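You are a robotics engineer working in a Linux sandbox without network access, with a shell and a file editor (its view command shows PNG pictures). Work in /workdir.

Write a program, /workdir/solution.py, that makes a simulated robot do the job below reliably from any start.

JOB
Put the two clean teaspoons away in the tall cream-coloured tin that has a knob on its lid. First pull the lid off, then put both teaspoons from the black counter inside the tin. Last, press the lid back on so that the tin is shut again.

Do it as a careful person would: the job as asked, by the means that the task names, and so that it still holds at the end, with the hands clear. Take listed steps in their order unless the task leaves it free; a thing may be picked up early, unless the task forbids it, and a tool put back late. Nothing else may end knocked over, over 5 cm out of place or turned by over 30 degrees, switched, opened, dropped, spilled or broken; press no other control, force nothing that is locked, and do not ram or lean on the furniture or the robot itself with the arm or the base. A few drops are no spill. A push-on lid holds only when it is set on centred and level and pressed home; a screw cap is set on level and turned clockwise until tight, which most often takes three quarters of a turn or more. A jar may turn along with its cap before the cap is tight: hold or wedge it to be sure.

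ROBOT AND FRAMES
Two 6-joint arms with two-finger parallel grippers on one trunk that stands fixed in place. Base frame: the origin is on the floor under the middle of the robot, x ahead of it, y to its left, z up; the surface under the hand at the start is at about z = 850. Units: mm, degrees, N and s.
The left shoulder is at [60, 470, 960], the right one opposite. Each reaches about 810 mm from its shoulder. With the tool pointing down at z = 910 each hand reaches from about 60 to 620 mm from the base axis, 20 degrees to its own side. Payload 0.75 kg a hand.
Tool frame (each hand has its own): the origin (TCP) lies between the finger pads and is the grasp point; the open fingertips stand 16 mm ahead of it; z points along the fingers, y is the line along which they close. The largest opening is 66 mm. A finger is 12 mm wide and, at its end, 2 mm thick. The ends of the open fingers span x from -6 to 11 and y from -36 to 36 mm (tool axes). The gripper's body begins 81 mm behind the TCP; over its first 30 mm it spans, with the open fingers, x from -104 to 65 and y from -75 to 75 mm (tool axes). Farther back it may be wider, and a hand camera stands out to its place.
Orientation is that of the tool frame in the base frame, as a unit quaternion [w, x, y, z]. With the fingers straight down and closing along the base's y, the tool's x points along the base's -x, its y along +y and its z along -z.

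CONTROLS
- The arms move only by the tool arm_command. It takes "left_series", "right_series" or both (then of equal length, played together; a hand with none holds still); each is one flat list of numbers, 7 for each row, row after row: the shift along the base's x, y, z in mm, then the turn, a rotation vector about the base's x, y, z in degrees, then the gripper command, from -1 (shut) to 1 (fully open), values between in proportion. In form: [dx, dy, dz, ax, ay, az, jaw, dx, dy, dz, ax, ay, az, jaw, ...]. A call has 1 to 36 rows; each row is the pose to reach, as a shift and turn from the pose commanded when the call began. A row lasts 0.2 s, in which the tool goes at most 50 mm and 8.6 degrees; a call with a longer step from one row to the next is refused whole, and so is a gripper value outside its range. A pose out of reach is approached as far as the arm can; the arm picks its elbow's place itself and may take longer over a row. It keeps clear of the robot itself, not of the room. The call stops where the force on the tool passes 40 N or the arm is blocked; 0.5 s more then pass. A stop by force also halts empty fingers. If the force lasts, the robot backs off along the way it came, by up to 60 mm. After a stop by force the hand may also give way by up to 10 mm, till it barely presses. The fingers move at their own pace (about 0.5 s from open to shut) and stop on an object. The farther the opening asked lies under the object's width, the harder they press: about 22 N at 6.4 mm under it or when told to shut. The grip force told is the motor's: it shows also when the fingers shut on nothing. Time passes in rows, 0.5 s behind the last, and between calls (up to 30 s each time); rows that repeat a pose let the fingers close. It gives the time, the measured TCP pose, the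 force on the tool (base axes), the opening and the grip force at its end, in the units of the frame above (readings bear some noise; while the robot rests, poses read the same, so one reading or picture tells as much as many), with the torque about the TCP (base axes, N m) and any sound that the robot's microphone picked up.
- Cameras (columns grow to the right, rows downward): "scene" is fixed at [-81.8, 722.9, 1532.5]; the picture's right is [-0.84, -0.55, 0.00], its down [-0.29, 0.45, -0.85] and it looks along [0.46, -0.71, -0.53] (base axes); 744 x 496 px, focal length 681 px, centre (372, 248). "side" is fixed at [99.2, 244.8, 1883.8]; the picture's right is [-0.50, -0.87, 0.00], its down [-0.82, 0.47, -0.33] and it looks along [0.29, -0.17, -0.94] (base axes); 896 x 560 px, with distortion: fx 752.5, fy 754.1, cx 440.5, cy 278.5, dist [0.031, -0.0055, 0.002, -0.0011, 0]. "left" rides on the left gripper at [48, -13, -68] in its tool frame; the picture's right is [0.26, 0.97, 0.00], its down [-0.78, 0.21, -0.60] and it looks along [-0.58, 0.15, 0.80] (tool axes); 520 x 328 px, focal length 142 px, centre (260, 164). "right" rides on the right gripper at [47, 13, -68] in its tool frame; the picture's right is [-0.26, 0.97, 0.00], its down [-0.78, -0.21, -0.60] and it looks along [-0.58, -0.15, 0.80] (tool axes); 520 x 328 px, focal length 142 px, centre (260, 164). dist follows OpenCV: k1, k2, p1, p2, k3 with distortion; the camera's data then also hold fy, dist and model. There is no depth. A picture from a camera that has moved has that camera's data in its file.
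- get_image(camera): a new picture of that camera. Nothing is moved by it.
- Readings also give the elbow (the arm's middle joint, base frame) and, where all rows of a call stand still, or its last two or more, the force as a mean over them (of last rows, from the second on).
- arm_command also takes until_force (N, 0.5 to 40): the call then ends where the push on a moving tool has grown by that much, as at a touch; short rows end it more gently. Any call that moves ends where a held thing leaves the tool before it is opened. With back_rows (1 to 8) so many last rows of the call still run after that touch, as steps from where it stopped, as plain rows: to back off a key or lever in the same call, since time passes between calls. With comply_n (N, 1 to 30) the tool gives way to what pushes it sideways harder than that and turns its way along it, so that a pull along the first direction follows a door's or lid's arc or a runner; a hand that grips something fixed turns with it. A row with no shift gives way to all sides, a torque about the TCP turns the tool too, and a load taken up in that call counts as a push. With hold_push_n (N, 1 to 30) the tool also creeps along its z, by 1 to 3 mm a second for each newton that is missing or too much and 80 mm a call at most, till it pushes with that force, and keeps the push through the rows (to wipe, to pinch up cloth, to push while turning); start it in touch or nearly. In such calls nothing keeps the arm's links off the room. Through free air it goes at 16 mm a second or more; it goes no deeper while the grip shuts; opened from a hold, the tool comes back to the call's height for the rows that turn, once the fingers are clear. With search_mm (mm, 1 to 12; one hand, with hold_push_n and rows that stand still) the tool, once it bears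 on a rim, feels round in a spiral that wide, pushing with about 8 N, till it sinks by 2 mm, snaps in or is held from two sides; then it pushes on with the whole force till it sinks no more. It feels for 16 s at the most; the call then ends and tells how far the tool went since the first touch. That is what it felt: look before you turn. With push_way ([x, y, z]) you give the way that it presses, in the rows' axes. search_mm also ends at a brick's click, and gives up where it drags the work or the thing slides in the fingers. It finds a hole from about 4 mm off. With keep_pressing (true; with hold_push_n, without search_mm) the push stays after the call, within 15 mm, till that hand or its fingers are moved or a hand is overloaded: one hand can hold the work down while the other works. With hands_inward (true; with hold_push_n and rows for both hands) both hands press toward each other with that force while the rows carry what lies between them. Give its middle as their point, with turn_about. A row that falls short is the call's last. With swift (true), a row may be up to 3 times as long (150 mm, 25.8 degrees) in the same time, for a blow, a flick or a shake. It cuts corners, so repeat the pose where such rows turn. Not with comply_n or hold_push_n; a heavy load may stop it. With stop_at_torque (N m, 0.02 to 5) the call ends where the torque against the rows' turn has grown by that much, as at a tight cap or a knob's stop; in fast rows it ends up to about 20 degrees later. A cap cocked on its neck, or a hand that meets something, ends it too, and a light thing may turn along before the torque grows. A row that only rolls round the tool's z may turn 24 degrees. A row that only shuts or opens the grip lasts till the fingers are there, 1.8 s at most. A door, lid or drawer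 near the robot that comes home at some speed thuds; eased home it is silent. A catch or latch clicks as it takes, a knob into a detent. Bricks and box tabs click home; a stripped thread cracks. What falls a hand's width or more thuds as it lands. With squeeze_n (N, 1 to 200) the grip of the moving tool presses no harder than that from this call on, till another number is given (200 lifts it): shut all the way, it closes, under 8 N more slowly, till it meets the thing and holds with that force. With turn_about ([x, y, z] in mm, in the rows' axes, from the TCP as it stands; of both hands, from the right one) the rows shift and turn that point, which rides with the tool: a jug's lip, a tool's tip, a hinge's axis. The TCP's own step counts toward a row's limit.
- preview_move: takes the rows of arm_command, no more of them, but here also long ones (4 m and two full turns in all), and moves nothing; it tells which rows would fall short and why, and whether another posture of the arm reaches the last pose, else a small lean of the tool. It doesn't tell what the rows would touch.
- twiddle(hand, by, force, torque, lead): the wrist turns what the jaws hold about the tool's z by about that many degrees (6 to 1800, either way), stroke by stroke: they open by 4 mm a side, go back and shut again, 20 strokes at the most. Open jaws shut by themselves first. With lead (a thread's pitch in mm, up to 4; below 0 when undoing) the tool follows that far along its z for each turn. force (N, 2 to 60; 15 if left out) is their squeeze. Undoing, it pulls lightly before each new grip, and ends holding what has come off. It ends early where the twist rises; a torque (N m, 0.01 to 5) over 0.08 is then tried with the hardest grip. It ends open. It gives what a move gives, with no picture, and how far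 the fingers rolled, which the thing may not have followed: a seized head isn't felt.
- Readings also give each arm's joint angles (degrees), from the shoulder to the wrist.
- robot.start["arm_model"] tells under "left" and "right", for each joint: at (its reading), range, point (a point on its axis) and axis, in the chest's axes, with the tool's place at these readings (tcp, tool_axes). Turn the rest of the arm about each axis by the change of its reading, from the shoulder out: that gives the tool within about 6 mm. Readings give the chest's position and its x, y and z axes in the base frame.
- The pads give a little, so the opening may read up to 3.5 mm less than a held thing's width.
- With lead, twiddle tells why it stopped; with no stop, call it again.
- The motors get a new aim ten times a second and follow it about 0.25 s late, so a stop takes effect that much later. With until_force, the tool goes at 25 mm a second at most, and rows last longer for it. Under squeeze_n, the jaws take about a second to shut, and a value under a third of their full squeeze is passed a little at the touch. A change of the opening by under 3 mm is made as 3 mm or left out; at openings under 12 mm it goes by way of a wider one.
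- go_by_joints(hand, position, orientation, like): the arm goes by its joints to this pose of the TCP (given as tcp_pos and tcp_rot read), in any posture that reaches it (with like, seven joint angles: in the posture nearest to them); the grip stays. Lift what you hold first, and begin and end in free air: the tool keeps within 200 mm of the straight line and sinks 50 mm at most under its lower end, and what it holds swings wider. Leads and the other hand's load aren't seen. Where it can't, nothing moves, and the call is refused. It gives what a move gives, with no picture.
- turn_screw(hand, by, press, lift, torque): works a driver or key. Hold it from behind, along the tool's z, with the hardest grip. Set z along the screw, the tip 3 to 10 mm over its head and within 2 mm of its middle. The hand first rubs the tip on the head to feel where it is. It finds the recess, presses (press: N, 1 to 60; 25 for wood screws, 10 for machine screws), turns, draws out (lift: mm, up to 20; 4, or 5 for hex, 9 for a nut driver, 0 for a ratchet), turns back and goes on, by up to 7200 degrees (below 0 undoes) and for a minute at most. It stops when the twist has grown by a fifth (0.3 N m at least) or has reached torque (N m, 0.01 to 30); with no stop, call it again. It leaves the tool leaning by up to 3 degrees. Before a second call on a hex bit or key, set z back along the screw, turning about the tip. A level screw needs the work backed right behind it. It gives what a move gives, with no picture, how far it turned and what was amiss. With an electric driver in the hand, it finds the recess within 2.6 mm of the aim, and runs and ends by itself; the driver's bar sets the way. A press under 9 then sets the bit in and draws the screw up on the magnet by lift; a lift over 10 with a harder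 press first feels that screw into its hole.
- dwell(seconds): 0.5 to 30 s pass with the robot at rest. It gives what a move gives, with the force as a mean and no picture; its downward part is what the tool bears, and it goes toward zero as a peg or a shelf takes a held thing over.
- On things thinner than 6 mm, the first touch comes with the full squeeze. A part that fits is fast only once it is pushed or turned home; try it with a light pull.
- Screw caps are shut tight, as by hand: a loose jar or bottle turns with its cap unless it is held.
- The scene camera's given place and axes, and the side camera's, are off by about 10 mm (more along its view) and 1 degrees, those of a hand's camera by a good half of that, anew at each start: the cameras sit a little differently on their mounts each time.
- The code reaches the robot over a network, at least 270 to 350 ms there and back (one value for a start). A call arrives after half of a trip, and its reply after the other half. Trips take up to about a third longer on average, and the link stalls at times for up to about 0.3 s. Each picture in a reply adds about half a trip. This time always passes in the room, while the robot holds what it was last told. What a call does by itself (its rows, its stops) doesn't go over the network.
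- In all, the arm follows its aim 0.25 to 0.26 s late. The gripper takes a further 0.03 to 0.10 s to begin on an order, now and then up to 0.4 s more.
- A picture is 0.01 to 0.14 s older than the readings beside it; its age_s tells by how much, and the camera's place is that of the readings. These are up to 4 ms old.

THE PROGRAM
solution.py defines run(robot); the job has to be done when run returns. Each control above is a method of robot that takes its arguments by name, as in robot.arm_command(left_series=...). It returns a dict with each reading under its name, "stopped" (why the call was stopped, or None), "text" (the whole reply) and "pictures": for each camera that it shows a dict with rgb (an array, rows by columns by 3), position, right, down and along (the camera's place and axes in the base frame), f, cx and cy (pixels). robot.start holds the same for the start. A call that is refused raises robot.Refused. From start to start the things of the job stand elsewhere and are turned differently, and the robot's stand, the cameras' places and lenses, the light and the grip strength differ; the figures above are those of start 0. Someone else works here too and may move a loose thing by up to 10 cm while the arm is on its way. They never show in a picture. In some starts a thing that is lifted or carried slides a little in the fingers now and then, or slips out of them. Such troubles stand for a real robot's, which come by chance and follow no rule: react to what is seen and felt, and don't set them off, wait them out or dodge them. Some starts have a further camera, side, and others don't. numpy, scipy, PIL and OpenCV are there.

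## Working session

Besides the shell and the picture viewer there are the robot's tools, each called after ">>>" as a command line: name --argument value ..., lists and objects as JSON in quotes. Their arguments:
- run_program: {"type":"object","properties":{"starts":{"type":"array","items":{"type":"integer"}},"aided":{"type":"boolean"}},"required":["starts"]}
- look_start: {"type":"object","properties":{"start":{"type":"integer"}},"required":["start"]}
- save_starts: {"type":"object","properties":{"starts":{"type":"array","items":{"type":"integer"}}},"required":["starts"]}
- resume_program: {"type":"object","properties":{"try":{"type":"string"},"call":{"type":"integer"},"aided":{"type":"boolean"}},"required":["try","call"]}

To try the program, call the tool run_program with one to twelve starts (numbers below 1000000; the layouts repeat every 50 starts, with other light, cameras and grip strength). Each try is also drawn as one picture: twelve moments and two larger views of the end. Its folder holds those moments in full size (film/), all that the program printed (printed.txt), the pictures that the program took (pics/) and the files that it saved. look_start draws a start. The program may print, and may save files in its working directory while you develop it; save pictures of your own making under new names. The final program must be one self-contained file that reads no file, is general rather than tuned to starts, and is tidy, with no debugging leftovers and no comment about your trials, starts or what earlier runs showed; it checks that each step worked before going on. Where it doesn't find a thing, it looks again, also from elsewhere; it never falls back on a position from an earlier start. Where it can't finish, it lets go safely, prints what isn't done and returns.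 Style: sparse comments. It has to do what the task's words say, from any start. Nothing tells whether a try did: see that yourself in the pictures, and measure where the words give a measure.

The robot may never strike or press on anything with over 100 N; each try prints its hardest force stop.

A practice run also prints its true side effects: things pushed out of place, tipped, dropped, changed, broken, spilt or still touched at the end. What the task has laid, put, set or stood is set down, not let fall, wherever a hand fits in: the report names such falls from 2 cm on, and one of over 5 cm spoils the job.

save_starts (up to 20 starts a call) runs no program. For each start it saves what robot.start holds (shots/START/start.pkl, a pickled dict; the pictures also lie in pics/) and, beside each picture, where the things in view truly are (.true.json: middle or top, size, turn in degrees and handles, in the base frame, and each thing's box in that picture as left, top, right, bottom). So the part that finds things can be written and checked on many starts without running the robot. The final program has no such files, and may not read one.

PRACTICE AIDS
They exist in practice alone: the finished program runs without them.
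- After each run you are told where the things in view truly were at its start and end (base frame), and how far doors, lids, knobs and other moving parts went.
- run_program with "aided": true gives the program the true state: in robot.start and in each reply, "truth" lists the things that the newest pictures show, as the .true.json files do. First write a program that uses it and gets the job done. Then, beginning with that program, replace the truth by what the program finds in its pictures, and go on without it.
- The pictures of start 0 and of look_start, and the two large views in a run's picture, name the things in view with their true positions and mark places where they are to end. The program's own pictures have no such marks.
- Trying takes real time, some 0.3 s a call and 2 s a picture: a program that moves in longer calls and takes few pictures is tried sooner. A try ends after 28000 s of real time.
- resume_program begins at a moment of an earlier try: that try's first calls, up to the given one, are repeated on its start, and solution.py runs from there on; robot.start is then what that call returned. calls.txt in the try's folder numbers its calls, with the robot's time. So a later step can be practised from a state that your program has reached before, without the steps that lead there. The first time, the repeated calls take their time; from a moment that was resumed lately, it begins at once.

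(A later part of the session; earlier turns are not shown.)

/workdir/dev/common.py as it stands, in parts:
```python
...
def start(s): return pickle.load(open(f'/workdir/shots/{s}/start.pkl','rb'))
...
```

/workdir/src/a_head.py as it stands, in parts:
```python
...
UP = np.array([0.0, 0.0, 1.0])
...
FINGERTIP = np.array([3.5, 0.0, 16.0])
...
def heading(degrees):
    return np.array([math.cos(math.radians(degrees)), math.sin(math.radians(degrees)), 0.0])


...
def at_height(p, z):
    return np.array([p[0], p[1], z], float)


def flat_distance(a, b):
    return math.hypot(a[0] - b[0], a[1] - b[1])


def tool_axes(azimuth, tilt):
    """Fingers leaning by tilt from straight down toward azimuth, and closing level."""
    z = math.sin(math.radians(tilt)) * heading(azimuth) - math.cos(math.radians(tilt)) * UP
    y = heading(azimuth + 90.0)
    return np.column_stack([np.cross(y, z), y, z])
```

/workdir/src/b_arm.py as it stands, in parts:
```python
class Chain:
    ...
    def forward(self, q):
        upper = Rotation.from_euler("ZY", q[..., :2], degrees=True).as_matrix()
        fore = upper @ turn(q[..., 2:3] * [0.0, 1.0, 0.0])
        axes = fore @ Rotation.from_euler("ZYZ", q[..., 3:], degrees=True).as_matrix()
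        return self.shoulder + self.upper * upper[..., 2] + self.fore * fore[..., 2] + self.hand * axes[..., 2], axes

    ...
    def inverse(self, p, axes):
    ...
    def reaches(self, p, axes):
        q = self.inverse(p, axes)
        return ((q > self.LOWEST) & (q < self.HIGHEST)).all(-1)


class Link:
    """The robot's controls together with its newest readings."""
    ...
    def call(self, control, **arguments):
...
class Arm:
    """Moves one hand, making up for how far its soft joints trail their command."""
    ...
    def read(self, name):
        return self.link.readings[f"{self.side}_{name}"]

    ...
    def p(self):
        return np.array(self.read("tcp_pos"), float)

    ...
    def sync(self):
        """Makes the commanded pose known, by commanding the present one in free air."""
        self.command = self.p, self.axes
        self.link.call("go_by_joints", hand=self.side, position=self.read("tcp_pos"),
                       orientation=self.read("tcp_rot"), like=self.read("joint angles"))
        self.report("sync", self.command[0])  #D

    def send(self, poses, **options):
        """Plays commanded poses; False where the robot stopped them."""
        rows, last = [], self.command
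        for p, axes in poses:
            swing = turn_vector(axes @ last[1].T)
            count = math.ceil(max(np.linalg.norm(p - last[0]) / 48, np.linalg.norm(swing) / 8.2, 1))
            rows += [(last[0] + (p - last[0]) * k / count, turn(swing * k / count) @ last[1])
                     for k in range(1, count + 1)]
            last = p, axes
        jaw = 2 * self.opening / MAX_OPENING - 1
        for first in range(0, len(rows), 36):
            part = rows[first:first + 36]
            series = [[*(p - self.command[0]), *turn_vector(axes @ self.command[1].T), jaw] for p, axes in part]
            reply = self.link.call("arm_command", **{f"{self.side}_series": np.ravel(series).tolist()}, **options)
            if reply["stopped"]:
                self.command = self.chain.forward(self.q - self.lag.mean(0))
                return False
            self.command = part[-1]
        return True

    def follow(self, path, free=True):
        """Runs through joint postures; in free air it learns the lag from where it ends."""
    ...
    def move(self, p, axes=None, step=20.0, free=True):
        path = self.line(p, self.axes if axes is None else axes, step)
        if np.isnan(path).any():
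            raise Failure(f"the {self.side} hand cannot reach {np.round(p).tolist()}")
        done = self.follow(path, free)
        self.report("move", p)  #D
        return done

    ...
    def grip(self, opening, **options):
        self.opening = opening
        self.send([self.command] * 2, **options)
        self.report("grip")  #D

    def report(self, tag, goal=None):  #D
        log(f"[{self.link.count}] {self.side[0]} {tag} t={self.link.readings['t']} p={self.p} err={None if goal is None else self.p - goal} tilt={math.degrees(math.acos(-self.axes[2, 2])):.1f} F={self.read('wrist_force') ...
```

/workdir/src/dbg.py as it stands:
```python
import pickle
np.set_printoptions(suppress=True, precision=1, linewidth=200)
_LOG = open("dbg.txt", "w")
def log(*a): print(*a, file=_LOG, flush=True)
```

```bash
cd /workdir; cut -c1-230 runs/015_start1/dbg.txt | sed 's/ F=\[[^]]*\]//'
```

```text
[1] l sync t=0.9 p=[ 273.4   98.2 1168.3] err=[ 0.5 -1.  -3.2] tilt=1.2 w=66.0 e=[-0.09, 0.42, 0.02, 0.22, 0.12, 0.03]
[2] l jmove t=5.4 p=[ 388.   468.8 1115.2] err=[-2.  -1.1  5.2] tilt=20.8 w=66.0 e=[-0.25, 1.41, -0.01, 0.14, 0.31, -0.12]
[3] r sync t=6.4 p=[ 309.  -174.9 1171.4] err=[ 0.5  0.3 -1. ] tilt=0.6 w=66.0 e=[-0.04, 0.16, -0.02, 0.02, 0.02, -0.03]
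[4] r jmove t=10.0 p=[ 388.6 -469.2 1115. ] err=[-1.4  0.9  5. ] tilt=20.6 w=66.0 e=[0.41, 1.66, -0.25, -0.23, 0.52, 0.53]
[5] l jmove t=13.7 p=[ 543.9   12.6 1055.3] err=[ 1.5 -0.6 -3.7] tilt=47.6 w=66.0 e=[0.03, 0.83, 0.13, 0.43, 0.67, -0.29]
[6] l move t=15.1 p=[ 558.7   -1.7 1027.8] err=[ 0.1  0.4 -1.2] tilt=48.1 w=66.0 e=[-0.13, 0.5, 0.82, 0.03, 0.11, -0.08]
[7] l move t=16.6 p=[ 569.8  -11.5 1016.2] err=[0.4 0.9 0.6] tilt=48.0 w=66.0 e=[0.14, 0.42, 0.8, 0.15, -0.14, -0.09]
[8] l move t=17.8 p=[ 569.4  -12.  1015.9] err=[0.  0.4 0.3] tilt=48.0 w=66.0 e=[0.14, 0.34, 0.92, 0.16, -0.23, -0.19]
[9] l grip t=19.5 p=[ 567.7  -14.1 1017.2] err=None tilt=47.9 w=19.2 e=[-0.09, 0.6, 0.11, 0.22, 0.49, 0.07]
  !! pop None
[10] l move t=22.1 p=[ 567.7  -14.3 1060. ] err=[ 0.  -0.2 -2.2] tilt=47.5 w=19.2 e=[-0.09, 0.85, 0.21, 0.17, 0.42, -0.3]
[11] l move t=26.4 p=[ 620.7  298.9 1049. ] err=[  0.7  -1.1 -11. ] tilt=46.7 w=19.2 e=[-0.27, 2.66, 0.0, 0.39, 0.56, -0.25]
[12] l move t=28.8 p=[618.8 301.2 916.1] err=[-1.2  1.2  1.1] tilt=47.9 w=19.2 e=[-0.18, 0.04, 0.31, 0.79, 0.55, -0.69]
[13] l move t=31.3 p=[623.  298.5 894.2] err=[ 3.  -1.5  8.2] tilt=49.1 w=19.0 e=[0.16, -0.33, -0.21, -1.62, 0.36, 2.46]
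[14] l grip t=33.0 p=[623.4 296.  895. ] err=None tilt=49.5 w=65.8 e=[-0.08, -0.27, -0.25, -1.13, -0.08, 1.92]
[15] l move t=34.9 p=[595.2 303.4 951.4] err=[ 0.2 -1.2 -0.4] tilt=49.3 w=65.8 e=[-0.2, 2.37, -0.08, 0.24, 0.25, -0.42]
      [('tea c', [568.0, -12.0, 917.0], 74.0, 0, [850.0, 985.0]), ('teasp', [410.0, 150.0, 857.0], -90.0, 0, [850.0, 864.0]), ('teasp', [430.0, -240.0, 857.0], -90.0, 0, [850.0, 864.0]), ('lid', [629.0, 320.0, 872.0], 102.0, 0, [8
[17] l jmove t=42.9 p=[ 410.3  196.7 1017.6] err=[ 0.3 -1.8  1.6] tilt=0.5 w=27.8 e=[0.05, 2.26, 0.65, 0.05, -0.03, 0.25]
[18] l move t=45.3 p=[411.7 197.7 885.9] err=[ 1.7 -0.8 -0.1] tilt=0.3 w=27.8 e=[-0.08, 0.33, -0.29, -0.06, 0.42, 0.43]
[19] l move t=46.8 p=[410.8 198.4 873.7] err=[ 0.8 -0.1 -0.3] tilt=0.3 w=27.8 e=[0.2, 0.29, -0.16, -0.17, 0.18, 0.35]
[20] l move t=48.4 p=[410.6 198.7 865.8] err=[0.6 0.2 3.8] tilt=0.3 w=27.3 e=[0.25, -0.2, -0.19, -0.17, 0.42, 0.29]
[21] l grip t=49.9 p=[412.8 198.4 865.7] err=None tilt=0.9 w=0.0 e=[0.32, -0.21, -0.14, 0.0, -0.22, 0.28]
[22] l move t=51.7 p=[410.  196.9 894.9] err=[ 0.  -1.6 -1.1] tilt=0.5 w=0.0 e=[0.21, 2.5, 0.59, 0.14, -0.13, -0.29]
[23] l move t=54.1 p=[ 408.1  199.1 1015.4] err=[-1.9  0.6 -0.6] tilt=0.3 w=0.0 e=[0.22, 1.91, 1.51, -0.38, -0.64, 0.55]
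      [('tea c', [568.0, -12.0, 917.0], 74.0, 0, [850.0, 985.0]), ('teasp', [502.0, 147.0, 857.0], -79.0, 13, [847.0, 868.0]), ('teasp', [430.0, -240.0, 857.0], -90.0, 0, [850.0, 864.0]), ('lid', [629.0, 320.0, 872.0], 102.0, 0, [
[25] l jmove t=61.9 p=[ 437.   113.3 1127.7] err=[-0.6  0.9 -2.3] tilt=59.6 w=0.0 e=[0.05, 2.02, 0.12, 0.93, 0.39, -0.96]
[26] l jmove t=64.8 p=[ 569.7  -11.1 1125.7] err=[0.4 1.2 0.2] tilt=75.0 w=0.0 e=[0.0, 0.15, 1.36, -0.11, 0.35, 0.04]
      [('tea c', [568.0, -12.0, 917.0], 74.0, 0, [850.0, 985.0]), ('teasp', [502.0, 147.0, 857.0], -79.0, 13, [847.0, 868.0]), ('teasp', [430.0, -240.0, 857.0], -90.0, 0, [850.0, 864.0]), ('lid', [629.0, 320.0, 872.0], 102.0, 0, [
[28] l move t=69.1 p=[571.4 -14.3 986.2] err=[ 0.3 -0.3  0.2] tilt=60.0 w=0.0 e=[0.09, 0.3, 1.06, 0.3, -0.29, -0.35]
      [('tea c', [568.0, -12.0, 917.0], 74.0, 0, [850.0, 985.0]), ('teasp', [502.0, 147.0, 857.0], -79.0, 13, [847.0, 868.0]), ('teasp', [430.0, -240.0, 857.0], -90.0, 0, [850.0, 864.0]), ('lid', [629.0, 320.0, 872.0], 102.0, 0, [
[32] l grip t=72.1 p=[570.2 -17.3 987.8] err=None tilt=60.1 w=20.0 e=[-0.22, 0.46, 0.52, 1.06, -0.04, -1.08]
      [('tea c', [568.0, -12.0, 917.0], 72.0, 0, [850.0, 985.0]), ('teasp', [502.0, 147.0, 857.0], -79.0, 13, [847.0, 868.0]), ('teasp', [430.0, -240.0, 857.0], -90.0, 0, [850.0, 864.0]), ('lid', [629.0, 320.0, 872.0], 102.0, 0, [
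[35] l move t=75.0 p=[ 539.2   12.4 1031.6] err=[  0.4  -0.1 -11.2] tilt=59.1 w=20.0 e=[-0.01, 2.81, 0.35, -0.84, -0.46, 0.91]
[36] l jmove t=78.8 p=[ 388.4  467.  1118.1] err=[-1.6 -2.9  8.1] tilt=21.2 w=20.0 e=[-0.46, 1.71, -0.27, 0.15, -0.24, -0.14]
[37] r jmove t=82.5 p=[ 430.8 -193.3 1016.8] err=[ 0.8 -1.8  0.8] tilt=0.1 w=28.1 e=[-0.35, -0.01, 0.88, 0.03, -0.16, 0.16]
[38] r move t=85.0 p=[ 428.7 -190.6  884.5] err=[-1.3  0.9 -1.5] tilt=0.3 w=28.1 e=[-0.13, 0.23, -0.13, 0.12, 0.49, -0.15]
[39] r move t=86.5 p=[ 430.7 -192.5  873.8] err=[ 0.7 -1.  -0.2] tilt=0.1 w=28.1 e=[0.18, 0.25, -0.22, 0.18, 0.6, -0.11]
[40] r move t=87.7 p=[ 430.3 -192.2  872.3] err=[ 0.3 -0.7 -1.7] tilt=0.1 w=28.1 e=[-0.22, 1.92, -0.0, 0.06, 0.25, 0.07]
[41] r move t=88.9 p=[ 430.4 -191.1  873.9] err=[ 0.4  0.4 -0.1] tilt=0.3 w=28.1 e=[-0.11, 1.91, 0.84, -0.43, -0.3, 0.27]
[42] r move t=90.5 p=[ 430.1 -190.6  865.9] err=[0.1 0.9 3.9] tilt=0.2 w=27.3 e=[0.29, -0.13, -0.27, -0.33, 0.69, 0.15]
[43] r grip t=92.0 p=[ 433.3 -191.1  865.6] err=None tilt=0.9 w=7.3 e=[0.01, -0.13, -0.2, -0.34, -0.08, 0.03]
[44] r move t=93.8 p=[ 428.9 -191.7  891.1] err=[-1.1 -0.2 -4.9] tilt=0.6 w=7.3 e=[-0.24, 2.4, 1.02, 0.08, -0.41, -0.21]
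[45] r move t=96.3 p=[ 429.1 -190.1 1015.2] err=[-0.9  1.4 -0.8] tilt=0.3 w=7.3 e=[0.11, 2.43, 0.84, -0.07, -0.22, 0.14]
      [('tea c', [568.0, -9.0, 917.0], 75.0, 0, [850.0, 985.0]), ('teasp', [502.0, 147.0, 857.0], -79.0, 13, [847.0, 868.0]), ('teasp', [433.0, -239.0, 1007.0], -83.0, 5, [998.0, 1016.0]), ('lid', [629.0, 320.0, 872.0], 102.0, 0, 
[47] r jmove t=101.1 p=[ 446.1 -123.9 1131.2] err=[-0.4 -1.7  1.2] tilt=59.9 w=7.3 e=[-0.12, 2.11, -0.02, -0.18, 0.65, 0.13]
[48] r jmove t=103.9 p=[ 568.9  -10.5 1126.3] err=[-0.4  1.2  0.8] tilt=75.3 w=7.3 e=[0.06, 0.29, 0.8, -0.81, 0.32, 0.57]
      [('tea c', [568.0, -9.0, 917.0], 75.0, 0, [850.0, 985.0]), ('teasp', [502.0, 147.0, 857.0], -79.0, 13, [847.0, 868.0]), ('teasp', [578.0, -27.0, 1077.0], -125.0, 72, [1007.0, 1146.0]), ('lid', [629.0, 320.0, 872.0], 102.0, 0
[50] r move t=108.1 p=[ 558.4  -21.2 1002.4] err=[-0.3  0.1 -1.4] tilt=69.8 w=7.5 e=[0.26, 0.33, 0.03, 1.16, -0.3, -0.86]
      [('tea c', [566.0, -18.0, 917.0], 77.0, 0, [850.0, 985.0]), ('teasp', [502.0, 147.0, 857.0], -79.0, 13, [847.0, 868.0]), ('teasp', [567.0, -40.0, 951.0], -131.0, 70, [882.0, 1020.0]), ('lid', [629.0, 320.0, 872.0], 102.0, 0,
[54] r grip t=111.1 p=[ 558.6  -22.  1000.7] err=None tilt=69.8 w=20.5 e=[0.19, 0.39, 0.25, 0.14, -0.08, -0.2]
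      [('tea c', [566.0, -18.0, 917.0], 77.0, 0, [850.0, 985.0]), ('teasp', [502.0, 147.0, 857.0], -79.0, 13, [847.0, 868.0]), ('teasp', [577.0, -25.0, 909.0], -128.0, 56, [846.0, 973.0]), ('lid', [629.0, 320.0, 872.0], 102.0, 0, 
[57] r move t=114.0 p=[ 526.3  -56.2 1042.5] err=[ 2.6 -2.8 -5.3] tilt=69.1 w=20.5 e=[-0.12, 2.57, 0.06, 23.68, 0.17, -23.64]
[59] r jmove t=123.5 p=[ 396.5 -480.6 1114.9] err=[  6.5 -10.5   4.9] tilt=22.8 w=20.5 e=[1.92, 2.4, -0.15, -5.73, -2.07, 9.3]
      [('tea c', [567.0, -19.0, 917.0], 75.0, 0, [850.0, 985.0]), ('teasp', [502.0, 147.0, 857.0], -79.0, 13, [847.0, 868.0]), ('teasp', [572.0, -22.0, 907.0], -120.0, 55, [845.0, 969.0]), ('lid', [629.0, 320.0, 872.0], 102.0, 0, 
```

View /workdir/runs/015_start1/film.png

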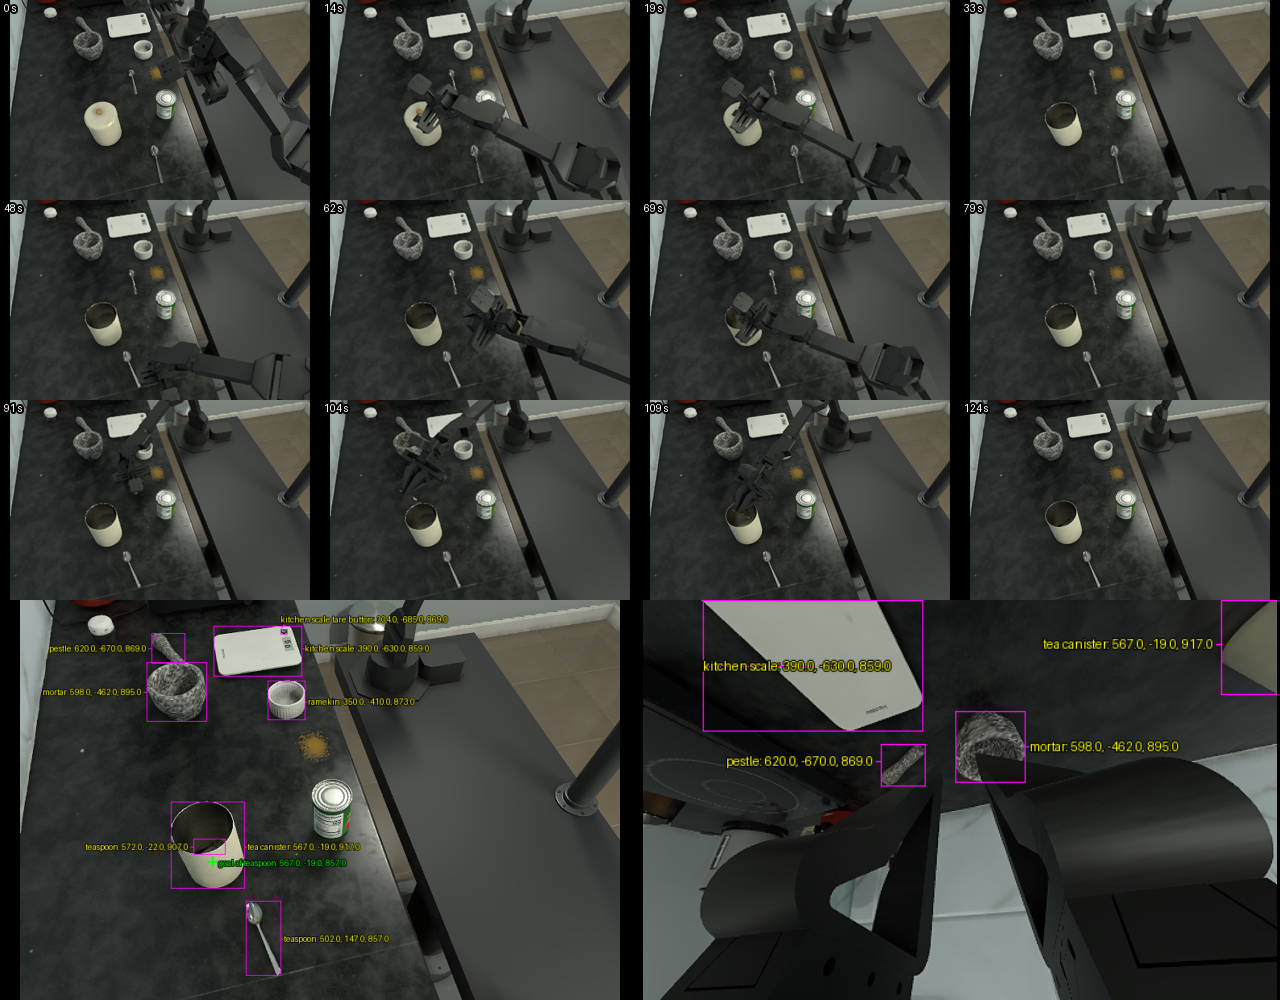

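```bash
cd /workdir; cat > dev/h.py <<'EOF'
def tr(L, name, cam="side"):
    r = L.call("get_image", camera=cam)
    return [t for t in r["truth"] if t["name"] == name]
def show(L, cam="side"):
    r = L.call("get_image", camera=cam)
    log("     ", [(t["name"][:5], t["centre"], t["yaw"], t["tilt"], t["foot_top_z"]) for t in r["truth"] if t["name"] in ("teaspoon", "lid", "tea canister")])
def jmove(a, p, R):
    q0, q1 = a.q, a.chain.inverse(p, R); n = max(2, math.ceil(np.abs(q1-q0).max()/4))
    a.follow([q0+(q1-q0)*k/n for k in range(1, n+1)]); a.report("jmove", p)
EOF
cat > dev/e12.py <<'EOF'
def run(robot):
    L = Link(robot); a = Arm(L, "left"); a.sync()
    out = open("res.txt", "w"); rng = np.random.default_rng(int(abs(a.p[0])*10))
    home = np.array(max([t for t in robot.start["truth"] if t["name"] == "teaspoon"], key=lambda t: t["centre"][1])["centre"])
    jmove(a, at_height(home, 1000)+[0, 60, 0], tool_axes(90, 0)); a.opening = 28; bias = 0.
    combos = [(d, s) for d in (25, 40, 55, 70) for s in (200, 7)]*2; rng.shuffle(combos)
    def spoon():
        ts = [t for t in tr(L, "teaspoon", "left") if flat_distance(t["centre"], home) < 200]
        return ts[0] if ts else None
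    t = spoon()
    for d, sq in combos:
        if t is None: break
        sp = np.array(t["centre"]); u = heading(t["yaw"]); n = heading(t["yaw"]+90)
        R = tool_axes(t["yaw"]+180, 0); g = at_height(sp, 850)-(70-d)*u-R@FINGERTIP-bias*n
        if not a.chain.reaches(g+60*UP, R): break
        a.move(g+15*UP, R); a.move(g+5*UP, R); a.move(g-5*UP, R, 4, free=False); p = a.p
        a.grip(0, squeeze_n=sq); w0 = a.width
        if sq < 200: a.grip(0, squeeze_n=200)
        w1 = a.width
        a.move(g+25*UP, R, 8); t1 = spoon()
        if t1 is not None and a.width > 1:
            shift = (np.array(t1["centre"])-(70-d)*heading(t1["yaw"])-(sp-(70-d)*u))@n
            bias += .7*shift
        else: shift = np.nan
        print(f"d={d} sq={sq} tilt0={t['tilt']} press={p[2]-g[2]+5:.1f} w={w0},{w1},{a.width} shift={shift:.1f} ->", t1 and (t1["centre"], t1["yaw"]-t["yaw"], t1["tilt"]), file=out, flush=True)
        g2 = at_height(home, 850)+[0, 70-d, 0]-R@FINGERTIP; R = tool_axes(90, 0)
        a.move(g2+25*UP, R); a.move(g2+1*UP, R, 6, free=False); a.grip(28); a.move(g2+70*UP, R); t = spoon()
EOF
cat src/a_head.py src/dbg.py src/b_arm.py dev/h.py dev/e12.py > solution.py
```

```text
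(no output)
```

>>> run_program --starts '[1,7,26]' --aided true

```text
start 1: the program crashed; ended at 32 s after 21 calls; force stops 0; side effects: teaspoon is still touched; picture: runs/016_start1/film.png
truly, at the start (base frame, mm): tea canister middle [569.0, -12.0, 917.0], turned 75.0 degrees; teaspoon middle [410.0, 150.0, 857.0], turned -90.0 degrees; teaspoon middle [430.0, -240.0, 857.0], turned -90.0 degrees; can of tomatoes middle [330.0, -50.0, 905.0], turned -90.0 degrees; lid middle [569.0, -12.0, 993.0], turned 75.0 degrees; ramekin middle [350.0, -410.0, 873.0], turned -90.0 degrees
truly, at the end (base frame, mm): tea canister middle [569.0, -12.0, 917.0], turned 75.0 degrees; teaspoon middle [412.0, 151.0, 883.0], turned -86.0 degrees; teaspoon middle [430.0, -240.0, 857.0], turned -90.0 degrees; can of tomatoes middle [330.0, -50.0, 905.0], turned -90.0 degrees; lid middle [569.0, -12.0, 993.0], turned 75.0 degrees; garlic skin middle [563.0, 456.0, 866.0], turned -90.0 degrees; garlic skin middle [558.0, 467.0, 866.0], turned -90.0 degrees; garlic skin middle [578.0, 457.0, 866.0], turned -90.0 degrees; garlic bulb middle [569.0, 469.0, 877.0], turned -90.0 degrees; garlic skin middle [579.0, 474.0, 866.0], turned -90.0 degrees; ramekin middle [350.0, -410.0, 873.0], turned -90.0 degrees; bowl middle [750.0, 450.0, 884.0], turned -90.0 degrees
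Traceback (most recent call last):
  File "solution.py", line 278, in run
    a.move(g2+25*UP, R); a.move(g2+1*UP, R, 6, free=False); a.grip(28); a.move(g2+70*UP, R); t = spoon()
    ~~~~~~^^^^^^^^^^^^^
  File "solution.py", line 226, in move
    self.report("move", p)  #D
    ~~~~~~~~~~~^^^^^^^^^^^
  File "solution.py", line 241, in report
    log(f"[{self.link.count}] {self.side[0]} {tag} t={self.link.readings['t']} p={self.p} err={None if goal is None else self.p - goal} tilt={math.degrees(math.acos(-self.axes[2, 2])):.1f} F={self.read('wrist_force')} w={self.width} e={np.round(self.q - self.chain.inverse(*self.command), 2).tolist()}")  #D
                                                                                                                                                           ~~~~~~~~~^^^^^^^^^^^^^^^^^^
ValueError: math domain error

start 7: the program crashed; ended at 40 s after 23 calls; force stops 1, the hardest at 40 N; side effects: teaspoon is still touched; picture: runs/016_start7/film.png
truly, at the start (base frame, mm): tea canister middle [552.0, 19.0, 917.0], turned -84.0 degrees; teaspoon middle [410.0, 250.0, 857.0], turned -90.0 degrees; teaspoon middle [430.0, -140.0, 857.0], turned -90.0 degrees; can of tomatoes middle [330.0, 50.0, 905.0], turned -90.0 degrees; kitchen scale tare button middle [304.0, -585.0, 869.0], slid to -0.0 (shut 0.0, open 2.0); kitchen scale middle [390.0, -530.0, 859.0], turned -90.0 degrees; ramekin middle [350.0, -310.0, 873.0], turned -90.0 degrees; lid middle [552.0, 19.0, 993.0], turned -84.0 degrees; mortar middle [598.0, -362.0, 895.0], turned -90.0 degrees; pestle middle [620.0, -570.0, 869.0], turned -65.0 degrees
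truly, at the end (base frame, mm): tea canister middle [552.0, 19.0, 917.0], turned -84.0 degrees; teaspoon middle [409.0, 250.0, 859.0], turned -91.0 degrees; teaspoon middle [430.0, -140.0, 857.0], turned -90.0 degrees; can of tomatoes middle [330.0, 50.0, 905.0], turned -90.0 degrees; kitchen scale tare button middle [304.0, -585.0, 869.0], slid to -0.0 (shut 0.0, open 2.0); kitchen scale middle [390.0, -530.0, 859.0], turned -90.0 degrees; lid middle [552.0, 19.0, 993.0], turned -84.0 degrees; garlic skin middle [578.0, 557.0, 866.0], turned -90.0 degrees; ramekin middle [350.0, -310.0, 873.0], turned -90.0 degrees; mortar middle [598.0, -362.0, 895.0], turned -90.0 degrees; bowl middle [750.0, 550.0, 884.0], turned -90.0 degrees; pestle middle [620.0, -570.0, 869.0], turned -65.0 degrees
truly, parts that move: kitchen scale tare button slides from 0 (shut) to 2 (open) mm: -0 at the start, -0 to -0 on the way, -0 at the end
Traceback (most recent call last):
  File "solution.py", line 278, in run
    a.move(g2+25*UP, R); a.move(g2+1*UP, R, 6, free=False); a.grip(28); a.move(g2+70*UP, R); t = spoon()
                         ~~~~~~^^^^^^^^^^^^^^^^^^^^^^^^^^^
  File "solution.py", line 226, in move
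    self.report("move", p)  #D
    ~~~~~~~~~~~^^^^^^^^^^^
  File "solution.py", line 241, in report
    log(f"[{self.link.count}] {self.side[0]} {tag} t={self.link.readings['t']} p={self.p} err={None if goal is None else self.p - goal} tilt={math.degrees(math.acos(-self.axes[2, 2])):.1f} F={self.read('wrist_force')} w={self.width} e={np.round(self.q - self.chain.inverse(*self.command), 2).tolist()}")  #D
                                                                                                                                                           ~~~~~~~~~^^^^^^^^^^^^^^^^^^
ValueError: math domain error

start 26: the program crashed; ended at 61 s after 36 calls; force stops 0; side effects: none; picture: runs/016_start26/film.png
truly, at the start (base frame, mm): tea canister middle [521.0, -50.0, 917.0], turned -177.0 degrees; teaspoon middle [410.0, 200.0, 857.0], turned -90.0 degrees; teaspoon middle [430.0, -190.0, 857.0], turned -90.0 degrees; can of tomatoes middle [330.0, 0.0, 905.0], turned -90.0 degrees; lid middle [521.0, -50.0, 993.0], turned -177.0 degrees; ramekin middle [350.0, -360.0, 873.0], turned -90.0 degrees; garlic bulb middle [569.0, 519.0, 877.0], turned -90.0 degrees; garlic skin middle [558.0, 517.0, 866.0], turned -90.0 degrees; garlic skin middle [563.0, 506.0, 866.0], turned -90.0 degrees; garlic skin middle [578.0, 507.0, 866.0], turned -90.0 degrees
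truly, at the end (base frame, mm): tea canister middle [521.0, -50.0, 917.0], turned -177.0 degrees; teaspoon middle [402.0, 201.0, 857.0], turned -119.0 degrees; teaspoon middle [430.0, -190.0, 857.0], turned -90.0 degrees; can of tomatoes middle [330.0, 0.0, 905.0], turned -90.0 degrees; lid middle [521.0, -50.0, 993.0], turned -177.0 degrees; garlic skin middle [563.0, 506.0, 866.0], turned -90.0 degrees; garlic skin middle [558.0, 517.0, 866.0], turned -90.0 degrees; garlic skin middle [578.0, 507.0, 866.0], turned -90.0 degrees; garlic bulb middle [569.0, 519.0, 877.0], turned -90.0 degrees; ramekin middle [350.0, -360.0, 873.0], turned -90.0 degrees
Traceback (most recent call last):
  File "solution.py", line 278, in run
    a.move(g2+25*UP, R); a.move(g2+1*UP, R, 6, free=False); a.grip(28); a.move(g2+70*UP, R); t = spoon()
                                                                        ~~~~~~^^^^^^^^^^^^^
  File "solution.py", line 226, in move
    self.report("move", p)  #D
    ~~~~~~~~~~~^^^^^^^^^^^
  File "solution.py", line 241, in report
    log(f"[{self.link.count}] {self.side[0]} {tag} t={self.link.readings['t']} p={self.p} err={None if goal is None else self.p - goal} tilt={math.degrees(math.acos(-self.axes[2, 2])):.1f} F={self.read('wrist_force')} w={self.width} e={np.round(self.q - self.chain.inverse(*self.command), 2).tolist()}")  #D
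                                                                                                                                                           ~~~~~~~~~^^^^^^^^^^^^^^^^^^
ValueError: math domain error
```

```bash
cd /workdir; sed -i 's/math.acos(-self.axes\[2, 2\])/math.acos(min(1, -self.axes[2, 2]))/' src/b_arm.py; cat runs/016_*/res.txt; cut -c1-200 runs/016_start7/dbg.txt | head -24; tail -12 runs/016_start26/dbg.txt | cut -c1-200
```

```text
d=25 sq=200 tilt0=0 press=4.9 w=7.8,7.8,7.8 shift=-0.6 -> ([411.0, 150.0, 881.0], 2.0, 8)
d=40 sq=200 tilt0=5 press=4.9 w=7.0,7.0,6.8 shift=-1.1 -> ([412.0, 149.0, 881.0], 4.0, 2)
d=70 sq=200 tilt0=0 press=5.0 w=5.1,5.1,4.9 shift=-2.0 -> ([408.0, 199.0, 881.0], 1.0, 1)
d=55 sq=200 tilt0=0 press=4.6 w=5.9,5.9,5.9 shift=-3.3 -> ([405.0, 197.0, 883.0], 1.0, 1)
d=70 sq=7 tilt0=0 press=4.7 w=15.8,1.7,0.0 shift=nan -> ([408.0, 201.0, 890.0], -7.0, 85)
d=40 sq=200 tilt0=0 press=5.1 w=20.7,20.7,6.7 shift=-1.5 -> ([408.0, 251.0, 879.0], -1.0, 5)
d=40 sq=7 tilt0=5 press=5.2 w=22.1,6.7,6.7 shift=1.5 -> ([412.0, 252.0, 882.0], -1.0, 6)
[1] l sync t=1.1 p=[ 253.2  142.  1171.3] err=[ 0.2 -0.4 -0.6] tilt=0.8 F=[0.8, -0.1, 3.4] w=66.1 e=[-0.03, 0.13, -0.05, 0.06, 0.02, -0.12]
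[2] l jmove t=4.7 p=[ 410.1  307.3 1004.8] err=[ 0.1 -2.7  4.8] tilt=0.5 F=[16.9, -9.1, 4.6] w=66.1 e=[-0.39, 2.0, -0.56, 0.04, 0.69, 0.18]
[4] l move t=7.8 p=[409.2 286.3 882.2] err=[-0.8  2.8  1.2] tilt=0.3 F=[3.2, -0.5, 6.4] w=28.0 e=[0.32, -0.36, 0.2, 0.02, 0.36, 0.09]
[5] l move t=9.1 p=[409. 282. 870.] err=[-1.  -1.5 -1. ] tilt=0.2 F=[3.6, -1.1, 6.2] w=28.0 e=[-0.07, -0.08, 0.07, 0.26, 0.33, -0.2]
[6] l move t=10.7 p=[411.1 282.2 866.1] err=[ 1.1 -1.3  5.1] tilt=0.4 F=[3.5, -3.8, 22.0] w=29.1 e=[-0.23, -0.54, -0.44, -0.18, 1.02, 0.19]
  !! None stopped in row 1 (left hand): the force on the tool passed its limit at 40 N (the readings are from after the stop); the commanded pose is now the measured one
[7] l grip t=11.9 p=[409.7 282.2 866.3] err=None tilt=0.4 F=[-5.1, 2.8, -0.8] w=20.7 e=[-0.14, 0.97, 0.41, 0.08, 0.13, -0.03]
[8] l move t=13.9 p=[408.5 283.7 887.3] err=[-1.5  0.2 -3.7] tilt=0.6 F=[-2.5, -1.4, -10.9] w=6.7 e=[-0.12, 2.47, 0.93, -0.27, -0.16, 0.08]
[10] l move t=15.7 p=[409.9 283.7 890.4] err=[-0.1  0.2 -0.6] tilt=0.4 F=[0.8, -1.8, -9.4] w=6.7 e=[0.03, 2.55, 0.7, -0.5, 0.15, 0.05]
[11] l move t=17.7 p=[411.6 284.4 866.1] err=[ 1.6  0.9 -0.9] tilt=0.4 F=[4.7, -1.5, 11.6] w=6.7 e=[0.14, 0.29, -0.38, -0.16, 0.69, 0.03]
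[12] l grip t=19.5 p=[412.2 284.3 866.4] err=None tilt=0.3 F=[-2.7, 0.1, -0.7] w=27.7 e=[0.19, 0.29, -0.45, -0.2, 0.65, -0.07]
[13] l move t=21.5 p=[408.9 283.3 935.8] err=[-1.1 -0.2 -0.2] tilt=0.3 F=[-0.5, 0.9, -10.2] w=27.7 e=[0.01, 2.24, 1.15, 0.02, -0.27, -0.27]
[15] l move t=23.7 p=[416.  287.4 878.3] err=[ 2.8  3.  -2.7] tilt=0.6 F=[2.7, -0.7, 6.1] w=27.7 e=[0.11, 0.61, -0.46, -0.08, 0.66, -0.21]
[16] l move t=25.0 p=[413.3 285.1 869.8] err=[ 0.1  0.7 -1.2] tilt=0.3 F=[4.4, -1.4, 6.0] w=27.7 e=[0.13, 0.61, -0.39, 0.03, 0.68, -0.14]
[17] l move t=26.6 p=[413.5 284.9 866.2] err=[0.3 0.5 5.2] tilt=0.4 F=[6.4, -3.2, 20.4] w=28.3 e=[0.17, -0.18, -0.4, -0.18, 1.05, 0.11]
[18] l grip t=32.6 p=[410.8 284.8 866.3] err=None tilt=0.2 F=[-7.9, 2.2, 18.6] w=22.1 e=[0.05, -0.4, -0.07, -0.35, 1.23, 0.41]
[19] l grip t=33.9 p=[411.8 283.9 866. ] err=None tilt=0.6 F=[-2.4, -0.5, 17.8] w=6.7 e=[-0.03, -0.44, 0.06, -0.26, 0.63, 0.28]
[20] l move t=35.8 p=[413.  284.9 891.2] err=[-0.2  0.5  0.2] tilt=0.1 F=[-1.0, 0.6, -11.0] w=6.7 e=[0.01, 2.29, 1.02, -0.14, -0.03, 0.36]
[22] l move t=37.6 p=[409.3 285.  888.7] err=[-0.8  1.5 -2.3] tilt=0.3 F=[15.9, -7.3, -1.0] w=6.7 e=[0.25, 2.42, -0.04, -0.01, 0.46, 0.3]
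[22] l move t=36.7 p=[410.9 219.5 866.4] err=[ 1.   1.  -0.6] tilt=0.4 F=[4.0, -2.3, 7.0] w=5.9 e=[0.08, 0.25, -0.22, -0.01, 0.44, 0.33]
[23] l grip t=38.1 p=[411.1 219.4 866. ] err=None tilt=0.5 F=[3.7, -1.6, 6.5] w=27.9 e=[0.05, 0.25, -0.13, 0.1, 0.22, -0.33]
[24] l move t=40.0 p=[410.3 218.1 936.5] err=[ 0.4 -0.4  0.5] tilt=0.2 F=[-1.2, 1.0, -8.7] w=27.9 e=[-0.01, 2.23, 0.76, 0.23, -0.27, -0.3]
[26] l move t=42.1 p=[412.8 204.4 878.8] err=[ 0.2 -0.2 -2.2] tilt=0.2 F=[3.0, -0.6, 5.6] w=27.9 e=[0.12, 0.29, 0.05, 0.05, -0.03, 0.26]
[27] l move t=43.4 p=[413.8 205.1 871. ] err=[1.2 0.5 0. ] tilt=0.5 F=[3.3, -1.8, 6.3] w=27.9 e=[0.04, 0.31, -0.12, 0.1, 0.09, -0.05]
[28] l move t=45.0 p=[413.9 205.2 865.7] err=[1.3 0.6 4.7] tilt=0.2 F=[3.3, -3.2, 14.9] w=27.2 e=[-0.04, -0.11, -0.44, 0.21, 0.72, -0.23]
[29] l grip t=51.1 p=[417.2 205.2 865.6] err=None tilt=0.9 F=[5.6, -1.4, 12.3] w=15.8 e=[0.21, -0.13, -0.38, 0.21, -0.13, -0.14]
[30] l grip t=52.4 p=[417.  205.2 865.6] err=None tilt=0.9 F=[4.3, -1.4, 11.0] w=1.7 e=[0.19, -0.16, -0.34, 0.21, -0.15, -0.15]
[31] l move t=54.2 p=[413.2 204.8 889.5] err=[ 0.6  0.2 -1.5] tilt=0.1 F=[0.5, 0.9, -9.1] w=0.0 e=[0.08, 2.4, 0.83, 0.22, -0.49, -0.14]
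[33] l move t=56.0 p=[409.3 204.3 891.1] err=[-0.6  0.8  0.1] tilt=0.4 F=[14.8, -10.0, -4.8] w=0.0 e=[0.03, 2.37, -0.13, 0.36, -0.06, -0.43]
[34] l move t=58.0 p=[408.9 203.3 867.1] err=[-1.  -0.2  0.1] tilt=0.3 F=[1.0, -0.7, 4.8] w=0.0 e=[0.02, 0.31, -0.18, 0.08, 0.39, -0.14]
[35] l grip t=59.5 p=[409.1 203.2 866.6] err=None tilt=0.2 F=[2.5, -1.0, 5.0] w=27.9 e=[-0.02, 0.32, -0.08, 0.19, 0.16, -0.32]
```

```bash
cd /workdir; sed -i 's/self.command = self.chain.forward(self.q - self.lag.mean(0))/self.command = self.p, self.axes/' src/b_arm.py
python3 - <<'EOF'
s=open('/workdir/dev/e12.py').read()
s=s.replace("[(d, s) for d in (25, 40, 55, 70) for s in (200, 7)]*2","[(d, s) for d in (28, 40, 55) for s in (200, 7, 12)]*2")
s=s.replace("a.move(g-5*UP, R, 4, free=False); p = a.p","a.move(g-3.5*UP, R, 4, free=False); p = a.p; a.send([a.chain.forward(a.q-a.lag[0]+[0, .15, .1, 0, 0, 0]*np.ones(6))]*2); a.report('relax'); p2 = a.p")
s=s.replace("a.lag[0]+[0, .15, .1, 0, 0, 0]*np.ones(6)","a.lag.mean(0)*[1, 0, 0, 1, 1, 1]-a.lag[0]*[0, .8, .8, 0, 0, 0]")
s=s.replace("if sq < 200: a.grip","if sq == 7: a.grip").replace("press={p[2]-g[2]+5:.1f}","z={p[2]:.1f},{p2[2]:.1f}")
open('/workdir/dev/e12.py','w').write(s)
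EOF
cat src/a_head.py src/dbg.py src/b_arm.py dev/h.py dev/e12.py > solution.py
```

```text
(no output)
```

>>> run_program --starts '[1,7,26]' --aided true

```text
start 1: the program ran to its end; ended at 327 s after 225 calls; force stops 0; side effects: none; picture: runs/017_start1/film.png
truly, at the start (base frame, mm): tea canister middle [569.0, -12.0, 917.0], turned 75.0 degrees; teaspoon middle [410.0, 150.0, 857.0], turned -90.0 degrees; teaspoon middle [430.0, -240.0, 857.0], turned -90.0 degrees; can of tomatoes middle [330.0, -50.0, 905.0], turned -90.0 degrees; lid middle [569.0, -12.0, 993.0], turned 75.0 degrees; ramekin middle [350.0, -410.0, 873.0], turned -90.0 degrees
truly, at the end (base frame, mm): tea canister middle [569.0, -12.0, 917.0], turned 75.0 degrees; teaspoon middle [413.0, 150.0, 857.0], turned -87.0 degrees; teaspoon middle [430.0, -240.0, 857.0], turned -90.0 degrees; can of tomatoes middle [330.0, -50.0, 905.0], turned -90.0 degrees; lid middle [569.0, -12.0, 993.0], turned 75.0 degrees; garlic skin middle [563.0, 456.0, 866.0], turned -90.0 degrees; garlic skin middle [558.0, 467.0, 866.0], turned -90.0 degrees; garlic skin middle [578.0, 457.0, 866.0], turned -90.0 degrees; garlic bulb middle [569.0, 469.0, 877.0], turned -90.0 degrees; garlic skin middle [579.0, 474.0, 866.0], turned -90.0 degrees; ramekin middle [350.0, -410.0, 873.0], turned -90.0 degrees; bowl middle [750.0, 450.0, 884.0], turned -90.0 degrees

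start 7: the program ran to its end; ended at 345 s after 225 calls; force stops 0; side effects: none; picture: runs/017_start7/film.png
truly, at the start (base frame, mm): tea canister middle [552.0, 19.0, 917.0], turned -84.0 degrees; teaspoon middle [410.0, 250.0, 857.0], turned -90.0 degrees; teaspoon middle [430.0, -140.0, 857.0], turned -90.0 degrees; can of tomatoes middle [330.0, 50.0, 905.0], turned -90.0 degrees; kitchen scale tare button middle [304.0, -585.0, 869.0], slid to -0.0 (shut 0.0, open 2.0); kitchen scale middle [390.0, -530.0, 859.0], turned -90.0 degrees; ramekin middle [350.0, -310.0, 873.0], turned -90.0 degrees; lid middle [552.0, 19.0, 993.0], turned -84.0 degrees; mortar middle [598.0, -362.0, 895.0], turned -90.0 degrees; pestle middle [620.0, -570.0, 869.0], turned -65.0 degrees
truly, at the end (base frame, mm): tea canister middle [552.0, 19.0, 917.0], turned -84.0 degrees; teaspoon middle [410.0, 254.0, 857.0], turned -91.0 degrees; teaspoon middle [430.0, -140.0, 857.0], turned -90.0 degrees; can of tomatoes middle [330.0, 50.0, 905.0], turned -90.0 degrees; lid middle [552.0, 19.0, 993.0], turned -84.0 degrees; kitchen scale tare button middle [304.0, -585.0, 869.0], slid to -0.0 (shut 0.0, open 2.0); kitchen scale middle [390.0, -530.0, 859.0], turned -90.0 degrees; ramekin middle [350.0, -310.0, 873.0], turned -90.0 degrees; mortar middle [598.0, -362.0, 895.0], turned -90.0 degrees; bowl middle [750.0, 550.0, 884.0], turned -90.0 degrees; pestle middle [620.0, -570.0, 869.0], turned -65.0 degrees
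truly, parts that move: kitchen scale tare button slides from 0 (shut) to 2 (open) mm: -0 at the start, -0 to -0 on the way, -0 at the end

start 26: the program ran to its end; ended at 327 s after 225 calls; force stops 0; side effects: none; picture: runs/017_start26/film.png
truly, at the start (base frame, mm): tea canister middle [521.0, -50.0, 917.0], turned -177.0 degrees; teaspoon middle [410.0, 200.0, 857.0], turned -90.0 degrees; teaspoon middle [430.0, -190.0, 857.0], turned -90.0 degrees; can of tomatoes middle [330.0, 0.0, 905.0], turned -90.0 degrees; lid middle [521.0, -50.0, 993.0], turned -177.0 degrees; ramekin middle [350.0, -360.0, 873.0], turned -90.0 degrees; garlic bulb middle [569.0, 519.0, 877.0], turned -90.0 degrees; garlic skin middle [558.0, 517.0, 866.0], turned -90.0 degrees; garlic skin middle [563.0, 506.0, 866.0], turned -90.0 degrees; garlic skin middle [578.0, 507.0, 866.0], turned -90.0 degrees
truly, at the end (base frame, mm): tea canister middle [521.0, -50.0, 917.0], turned -177.0 degrees; teaspoon middle [410.0, 198.0, 857.0], turned -88.0 degrees; teaspoon middle [430.0, -190.0, 857.0], turned -90.0 degrees; can of tomatoes middle [330.0, 0.0, 905.0], turned -90.0 degrees; garlic skin middle [563.0, 506.0, 866.0], turned -90.0 degrees; lid middle [521.0, -50.0, 993.0], turned -177.0 degrees; garlic skin middle [558.0, 517.0, 866.0], turned -90.0 degrees; garlic skin middle [578.0, 507.0, 866.0], turned -90.0 degrees; garlic bulb middle [569.0, 519.0, 877.0], turned -90.0 degrees; ramekin middle [350.0, -360.0, 873.0], turned -90.0 degrees; bowl middle [750.0, 500.0, 884.0], turned -90.0 degrees
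```

```bash
cd /workdir; for f in runs/017_*/res.txt; do sort $f | sed 's/\.0,/,/g; s/\.0\]/]/g'; echo; done; grep -h '!!' runs/017_*/dbg.txt
```

```text
d=28 sq=12 tilt0=0 z=865.8,866.0 w=7.8,7.8,7.8 shift=-0.1 -> ([412, 153, 881], 3, 1)
d=28 sq=12 tilt0=0 z=866,866.9 w=7.3,7.3,7.3 shift=0.4 -> ([413, 157, 881], 4, 2)
d=28 sq=200 tilt0=0 z=865.7,866.0 w=8.1,8.1,8.1 shift=1.5 -> ([413, 150, 882], 2, 2)
d=28 sq=200 tilt0=18 z=866,866.3 w=7.5,7.5,7.5 shift=-0.9 -> ([400, 152, 883], 4, 16)
d=28 sq=7 tilt0=0 z=865.8,866.2 w=8.3,8.3,8.3 shift=-1.2 -> ([412, 152, 870], 3, 15)
d=28 sq=7 tilt0=5 z=866.3,867.3 w=2.9,2.9,0.0 shift=nan -> ([398, 152, 857], -9, 18)
d=40 sq=12 tilt0=0 z=866.2,866.4 w=7.3,7.3,7.3 shift=1.0 -> ([414, 153, 881], 2, 1)
d=40 sq=12 tilt0=18 z=866.2,867.1 w=7,7,7.0 shift=0.3 -> ([416, 151, 880], 7, 22)
d=40 sq=200 tilt0=0 z=866,866.3 w=7,7,7.0 shift=-1.5 -> ([410, 151, 881], 3, 1)
d=40 sq=200 tilt0=13 z=866,866.3 w=7,7,7.0 shift=0.9 -> ([418, 150, 882], 2, 4)
d=40 sq=7 tilt0=0 z=866,866.3 w=7.3,7.3,7.3 shift=0.4 -> ([413, 150, 881], 3, 1)
d=40 sq=7 tilt0=0 z=866.3,866.5 w=7.5,7,7.0 shift=1.0 -> ([412, 150, 881], 2, 1)
d=55 sq=12 tilt0=0 z=865.9,867.6 w=6,6,6.0 shift=-1.7 -> ([410, 151, 878], 3, 2)
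d=55 sq=12 tilt0=0 z=866.2,866.4 w=6,6,6.0 shift=-0.4 -> ([412, 152, 878], 2, 1)
d=55 sq=200 tilt0=0 z=866.1,868.0 w=6,6,6.0 shift=0.5 -> ([411, 152, 877], 2, 1)
d=55 sq=200 tilt0=0 z=866.2,866.3 w=6,6,6.0 shift=-0.7 -> ([412, 157, 881], 3, 2)
d=55 sq=7 tilt0=0 z=865.9,866.8 w=6.5,6.5,6.5 shift=-2.5 -> ([406, 152, 880], 2, 1)
d=55 sq=7 tilt0=0 z=866.1,866.9 w=6.5,6.5,6.5 shift=2.4 -> ([416, 149, 881], 2, 5)

d=28 sq=12 tilt0=0 z=865.7,866.3 w=7.8,7.8,7.8 shift=0.5 -> ([412, 200, 881], 2, 2)
d=28 sq=12 tilt0=0 z=865.8,865.8 w=7.6,7.6,7.6 shift=-1.7 -> ([409, 199, 882], 1, 1)
d=28 sq=200 tilt0=0 z=865.7,867.6 w=7.4,7.4,7.4 shift=0.2 -> ([408, 198, 880], 1, 5)
d=28 sq=200 tilt0=0 z=865.9,866.3 w=7.4,7.4,7.4 shift=-0.5 -> ([411, 199, 882], 2, 1)
d=28 sq=7 tilt0=0 z=865.7,866.0 w=8.2,8.2,8.2 shift=2.5 -> ([413, 201, 870], 2, 15)
d=28 sq=7 tilt0=5 z=865.7,865.8 w=8,8,8.0 shift=-0.4 -> ([411, 202, 871], 2, 16)
d=40 sq=12 tilt0=0 z=865.7,865.6 w=6.8,6.8,6.8 shift=-0.5 -> ([410, 200, 881], 1, 1)
d=40 sq=12 tilt0=5 z=865.7,866.1 w=6.8,6.8,6.8 shift=0.9 -> ([409, 199, 882], 2, 0)
d=40 sq=200 tilt0=0 z=865.5,865.5 w=6.7,6.7,6.7 shift=-0.5 -> ([409, 200, 882], 1, 0)
d=40 sq=200 tilt0=0 z=865.7,865.7 w=6.8,6.8,6.8 shift=0.4 -> ([408, 199, 883], 1, 1)
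d=40 sq=7 tilt0=0 z=865.7,865.8 w=7.4,7.4,7.2 shift=1.1 -> ([410, 202, 873], 2, 18)
d=40 sq=7 tilt0=0 z=865.8,867.4 w=7,7,7.0 shift=-0.5 -> ([409, 202, 880], 1, 2)
d=55 sq=12 tilt0=0 z=865.7,865.8 w=5.9,5.9,5.9 shift=0.0 -> ([408, 203, 883], 0, 3)
d=55 sq=12 tilt0=0 z=865.8,865.8 w=6.3,6.3,6.3 shift=-1.3 -> ([408, 199, 882], 1, 0)
d=55 sq=200 tilt0=0 z=865.9,865.8 w=5.9,5.9,5.9 shift=-0.3 -> ([409, 201, 883], 1, 2)
d=55 sq=200 tilt0=5 z=865.7,865.7 w=5.9,5.9,5.9 shift=-0.2 -> ([406, 202, 883], 1, 1)
d=55 sq=7 tilt0=0 z=865.7,865.6 w=6.3,6.3,6.3 shift=-1.3 -> ([409, 202, 883], 1, 0)
d=55 sq=7 tilt0=0 z=865.9,865.9 w=6.5,6.5,6.5 shift=-1.2 -> ([409, 203, 880], 1, 4)

d=28 sq=12 tilt0=5 z=866.2,867.0 w=7.8,7.8,7.8 shift=4.5 -> ([412, 249, 881], -2, 4)
d=28 sq=12 tilt0=5 z=866.4,866.5 w=7.6,7.6,7.6 shift=-1.3 -> ([408, 250, 882], -1, 5)
d=28 sq=200 tilt0=0 z=866.3,866.9 w=7.3,7.3,7.3 shift=-0.2 -> ([409, 248, 884], -1, 6)
d=28 sq=200 tilt0=5 z=866.4,866.6 w=7.3,7.3,7.3 shift=0.7 -> ([411, 252, 883], -1, 6)
d=28 sq=7 tilt0=0 z=866.2,866.3 w=7.8,7.8,7.8 shift=-1.3 -> ([407, 252, 881], -1, 5)
d=28 sq=7 tilt0=5 z=866.3,866.5 w=7.8,7.8,7.8 shift=-1.2 -> ([409, 250, 880], -1, 5)
d=40 sq=12 tilt0=0 z=866.1,866.2 w=7,7,7.0 shift=1.5 -> ([411, 253, 879], -1, 4)
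d=40 sq=12 tilt0=0 z=866.2,866.4 w=7,7,7.0 shift=0.1 -> ([410, 248, 880], -2, 0)
d=40 sq=200 tilt0=5 z=865.9,866.2 w=6.7,6.7,6.7 shift=0.5 -> ([410, 251, 880], -1, 6)
d=40 sq=200 tilt0=5 z=866.2,868.4 w=6.7,6.7,6.7 shift=-0.5 -> ([408, 250, 879], -1, 6)
d=40 sq=7 tilt0=5 z=866.3,866.8 w=7.3,7.3,7.3 shift=1.0 -> ([409, 250, 878], -2, 7)
d=40 sq=7 tilt0=5 z=866.4,866.6 w=7.3,7.3,7.3 shift=0.0 -> ([409, 252, 878], -2, 10)
d=55 sq=12 tilt0=5 z=866.1,866.3 w=5.9,5.9,5.9 shift=1.8 -> ([411, 249, 880], -3, 1)
d=55 sq=12 tilt0=5 z=866.2,866.5 w=5.9,5.9,5.9 shift=-0.5 -> ([409, 252, 879], -2, 5)
d=55 sq=200 tilt0=5 z=866.1,866.3 w=5.6,5.6,5.6 shift=-0.8 -> ([410, 252, 882], -1, 5)
d=55 sq=200 tilt0=5 z=866.3,867.0 w=5.6,5.6,5.6 shift=1.5 -> ([412, 252, 879], -2, 3)
d=55 sq=7 tilt0=0 z=866.3,866.5 w=6.2,6.2,6.2 shift=-2.4 -> ([408, 250, 881], -2, 2)
d=55 sq=7 tilt0=5 z=866.5,866.7 w=6.2,6.2,6.2 shift=-2.8 -> ([406, 252, 883], -1, 5)

  !! None stopped in row 4 (left hand): the held thing left the tool; the commanded pose is now the measured one
```

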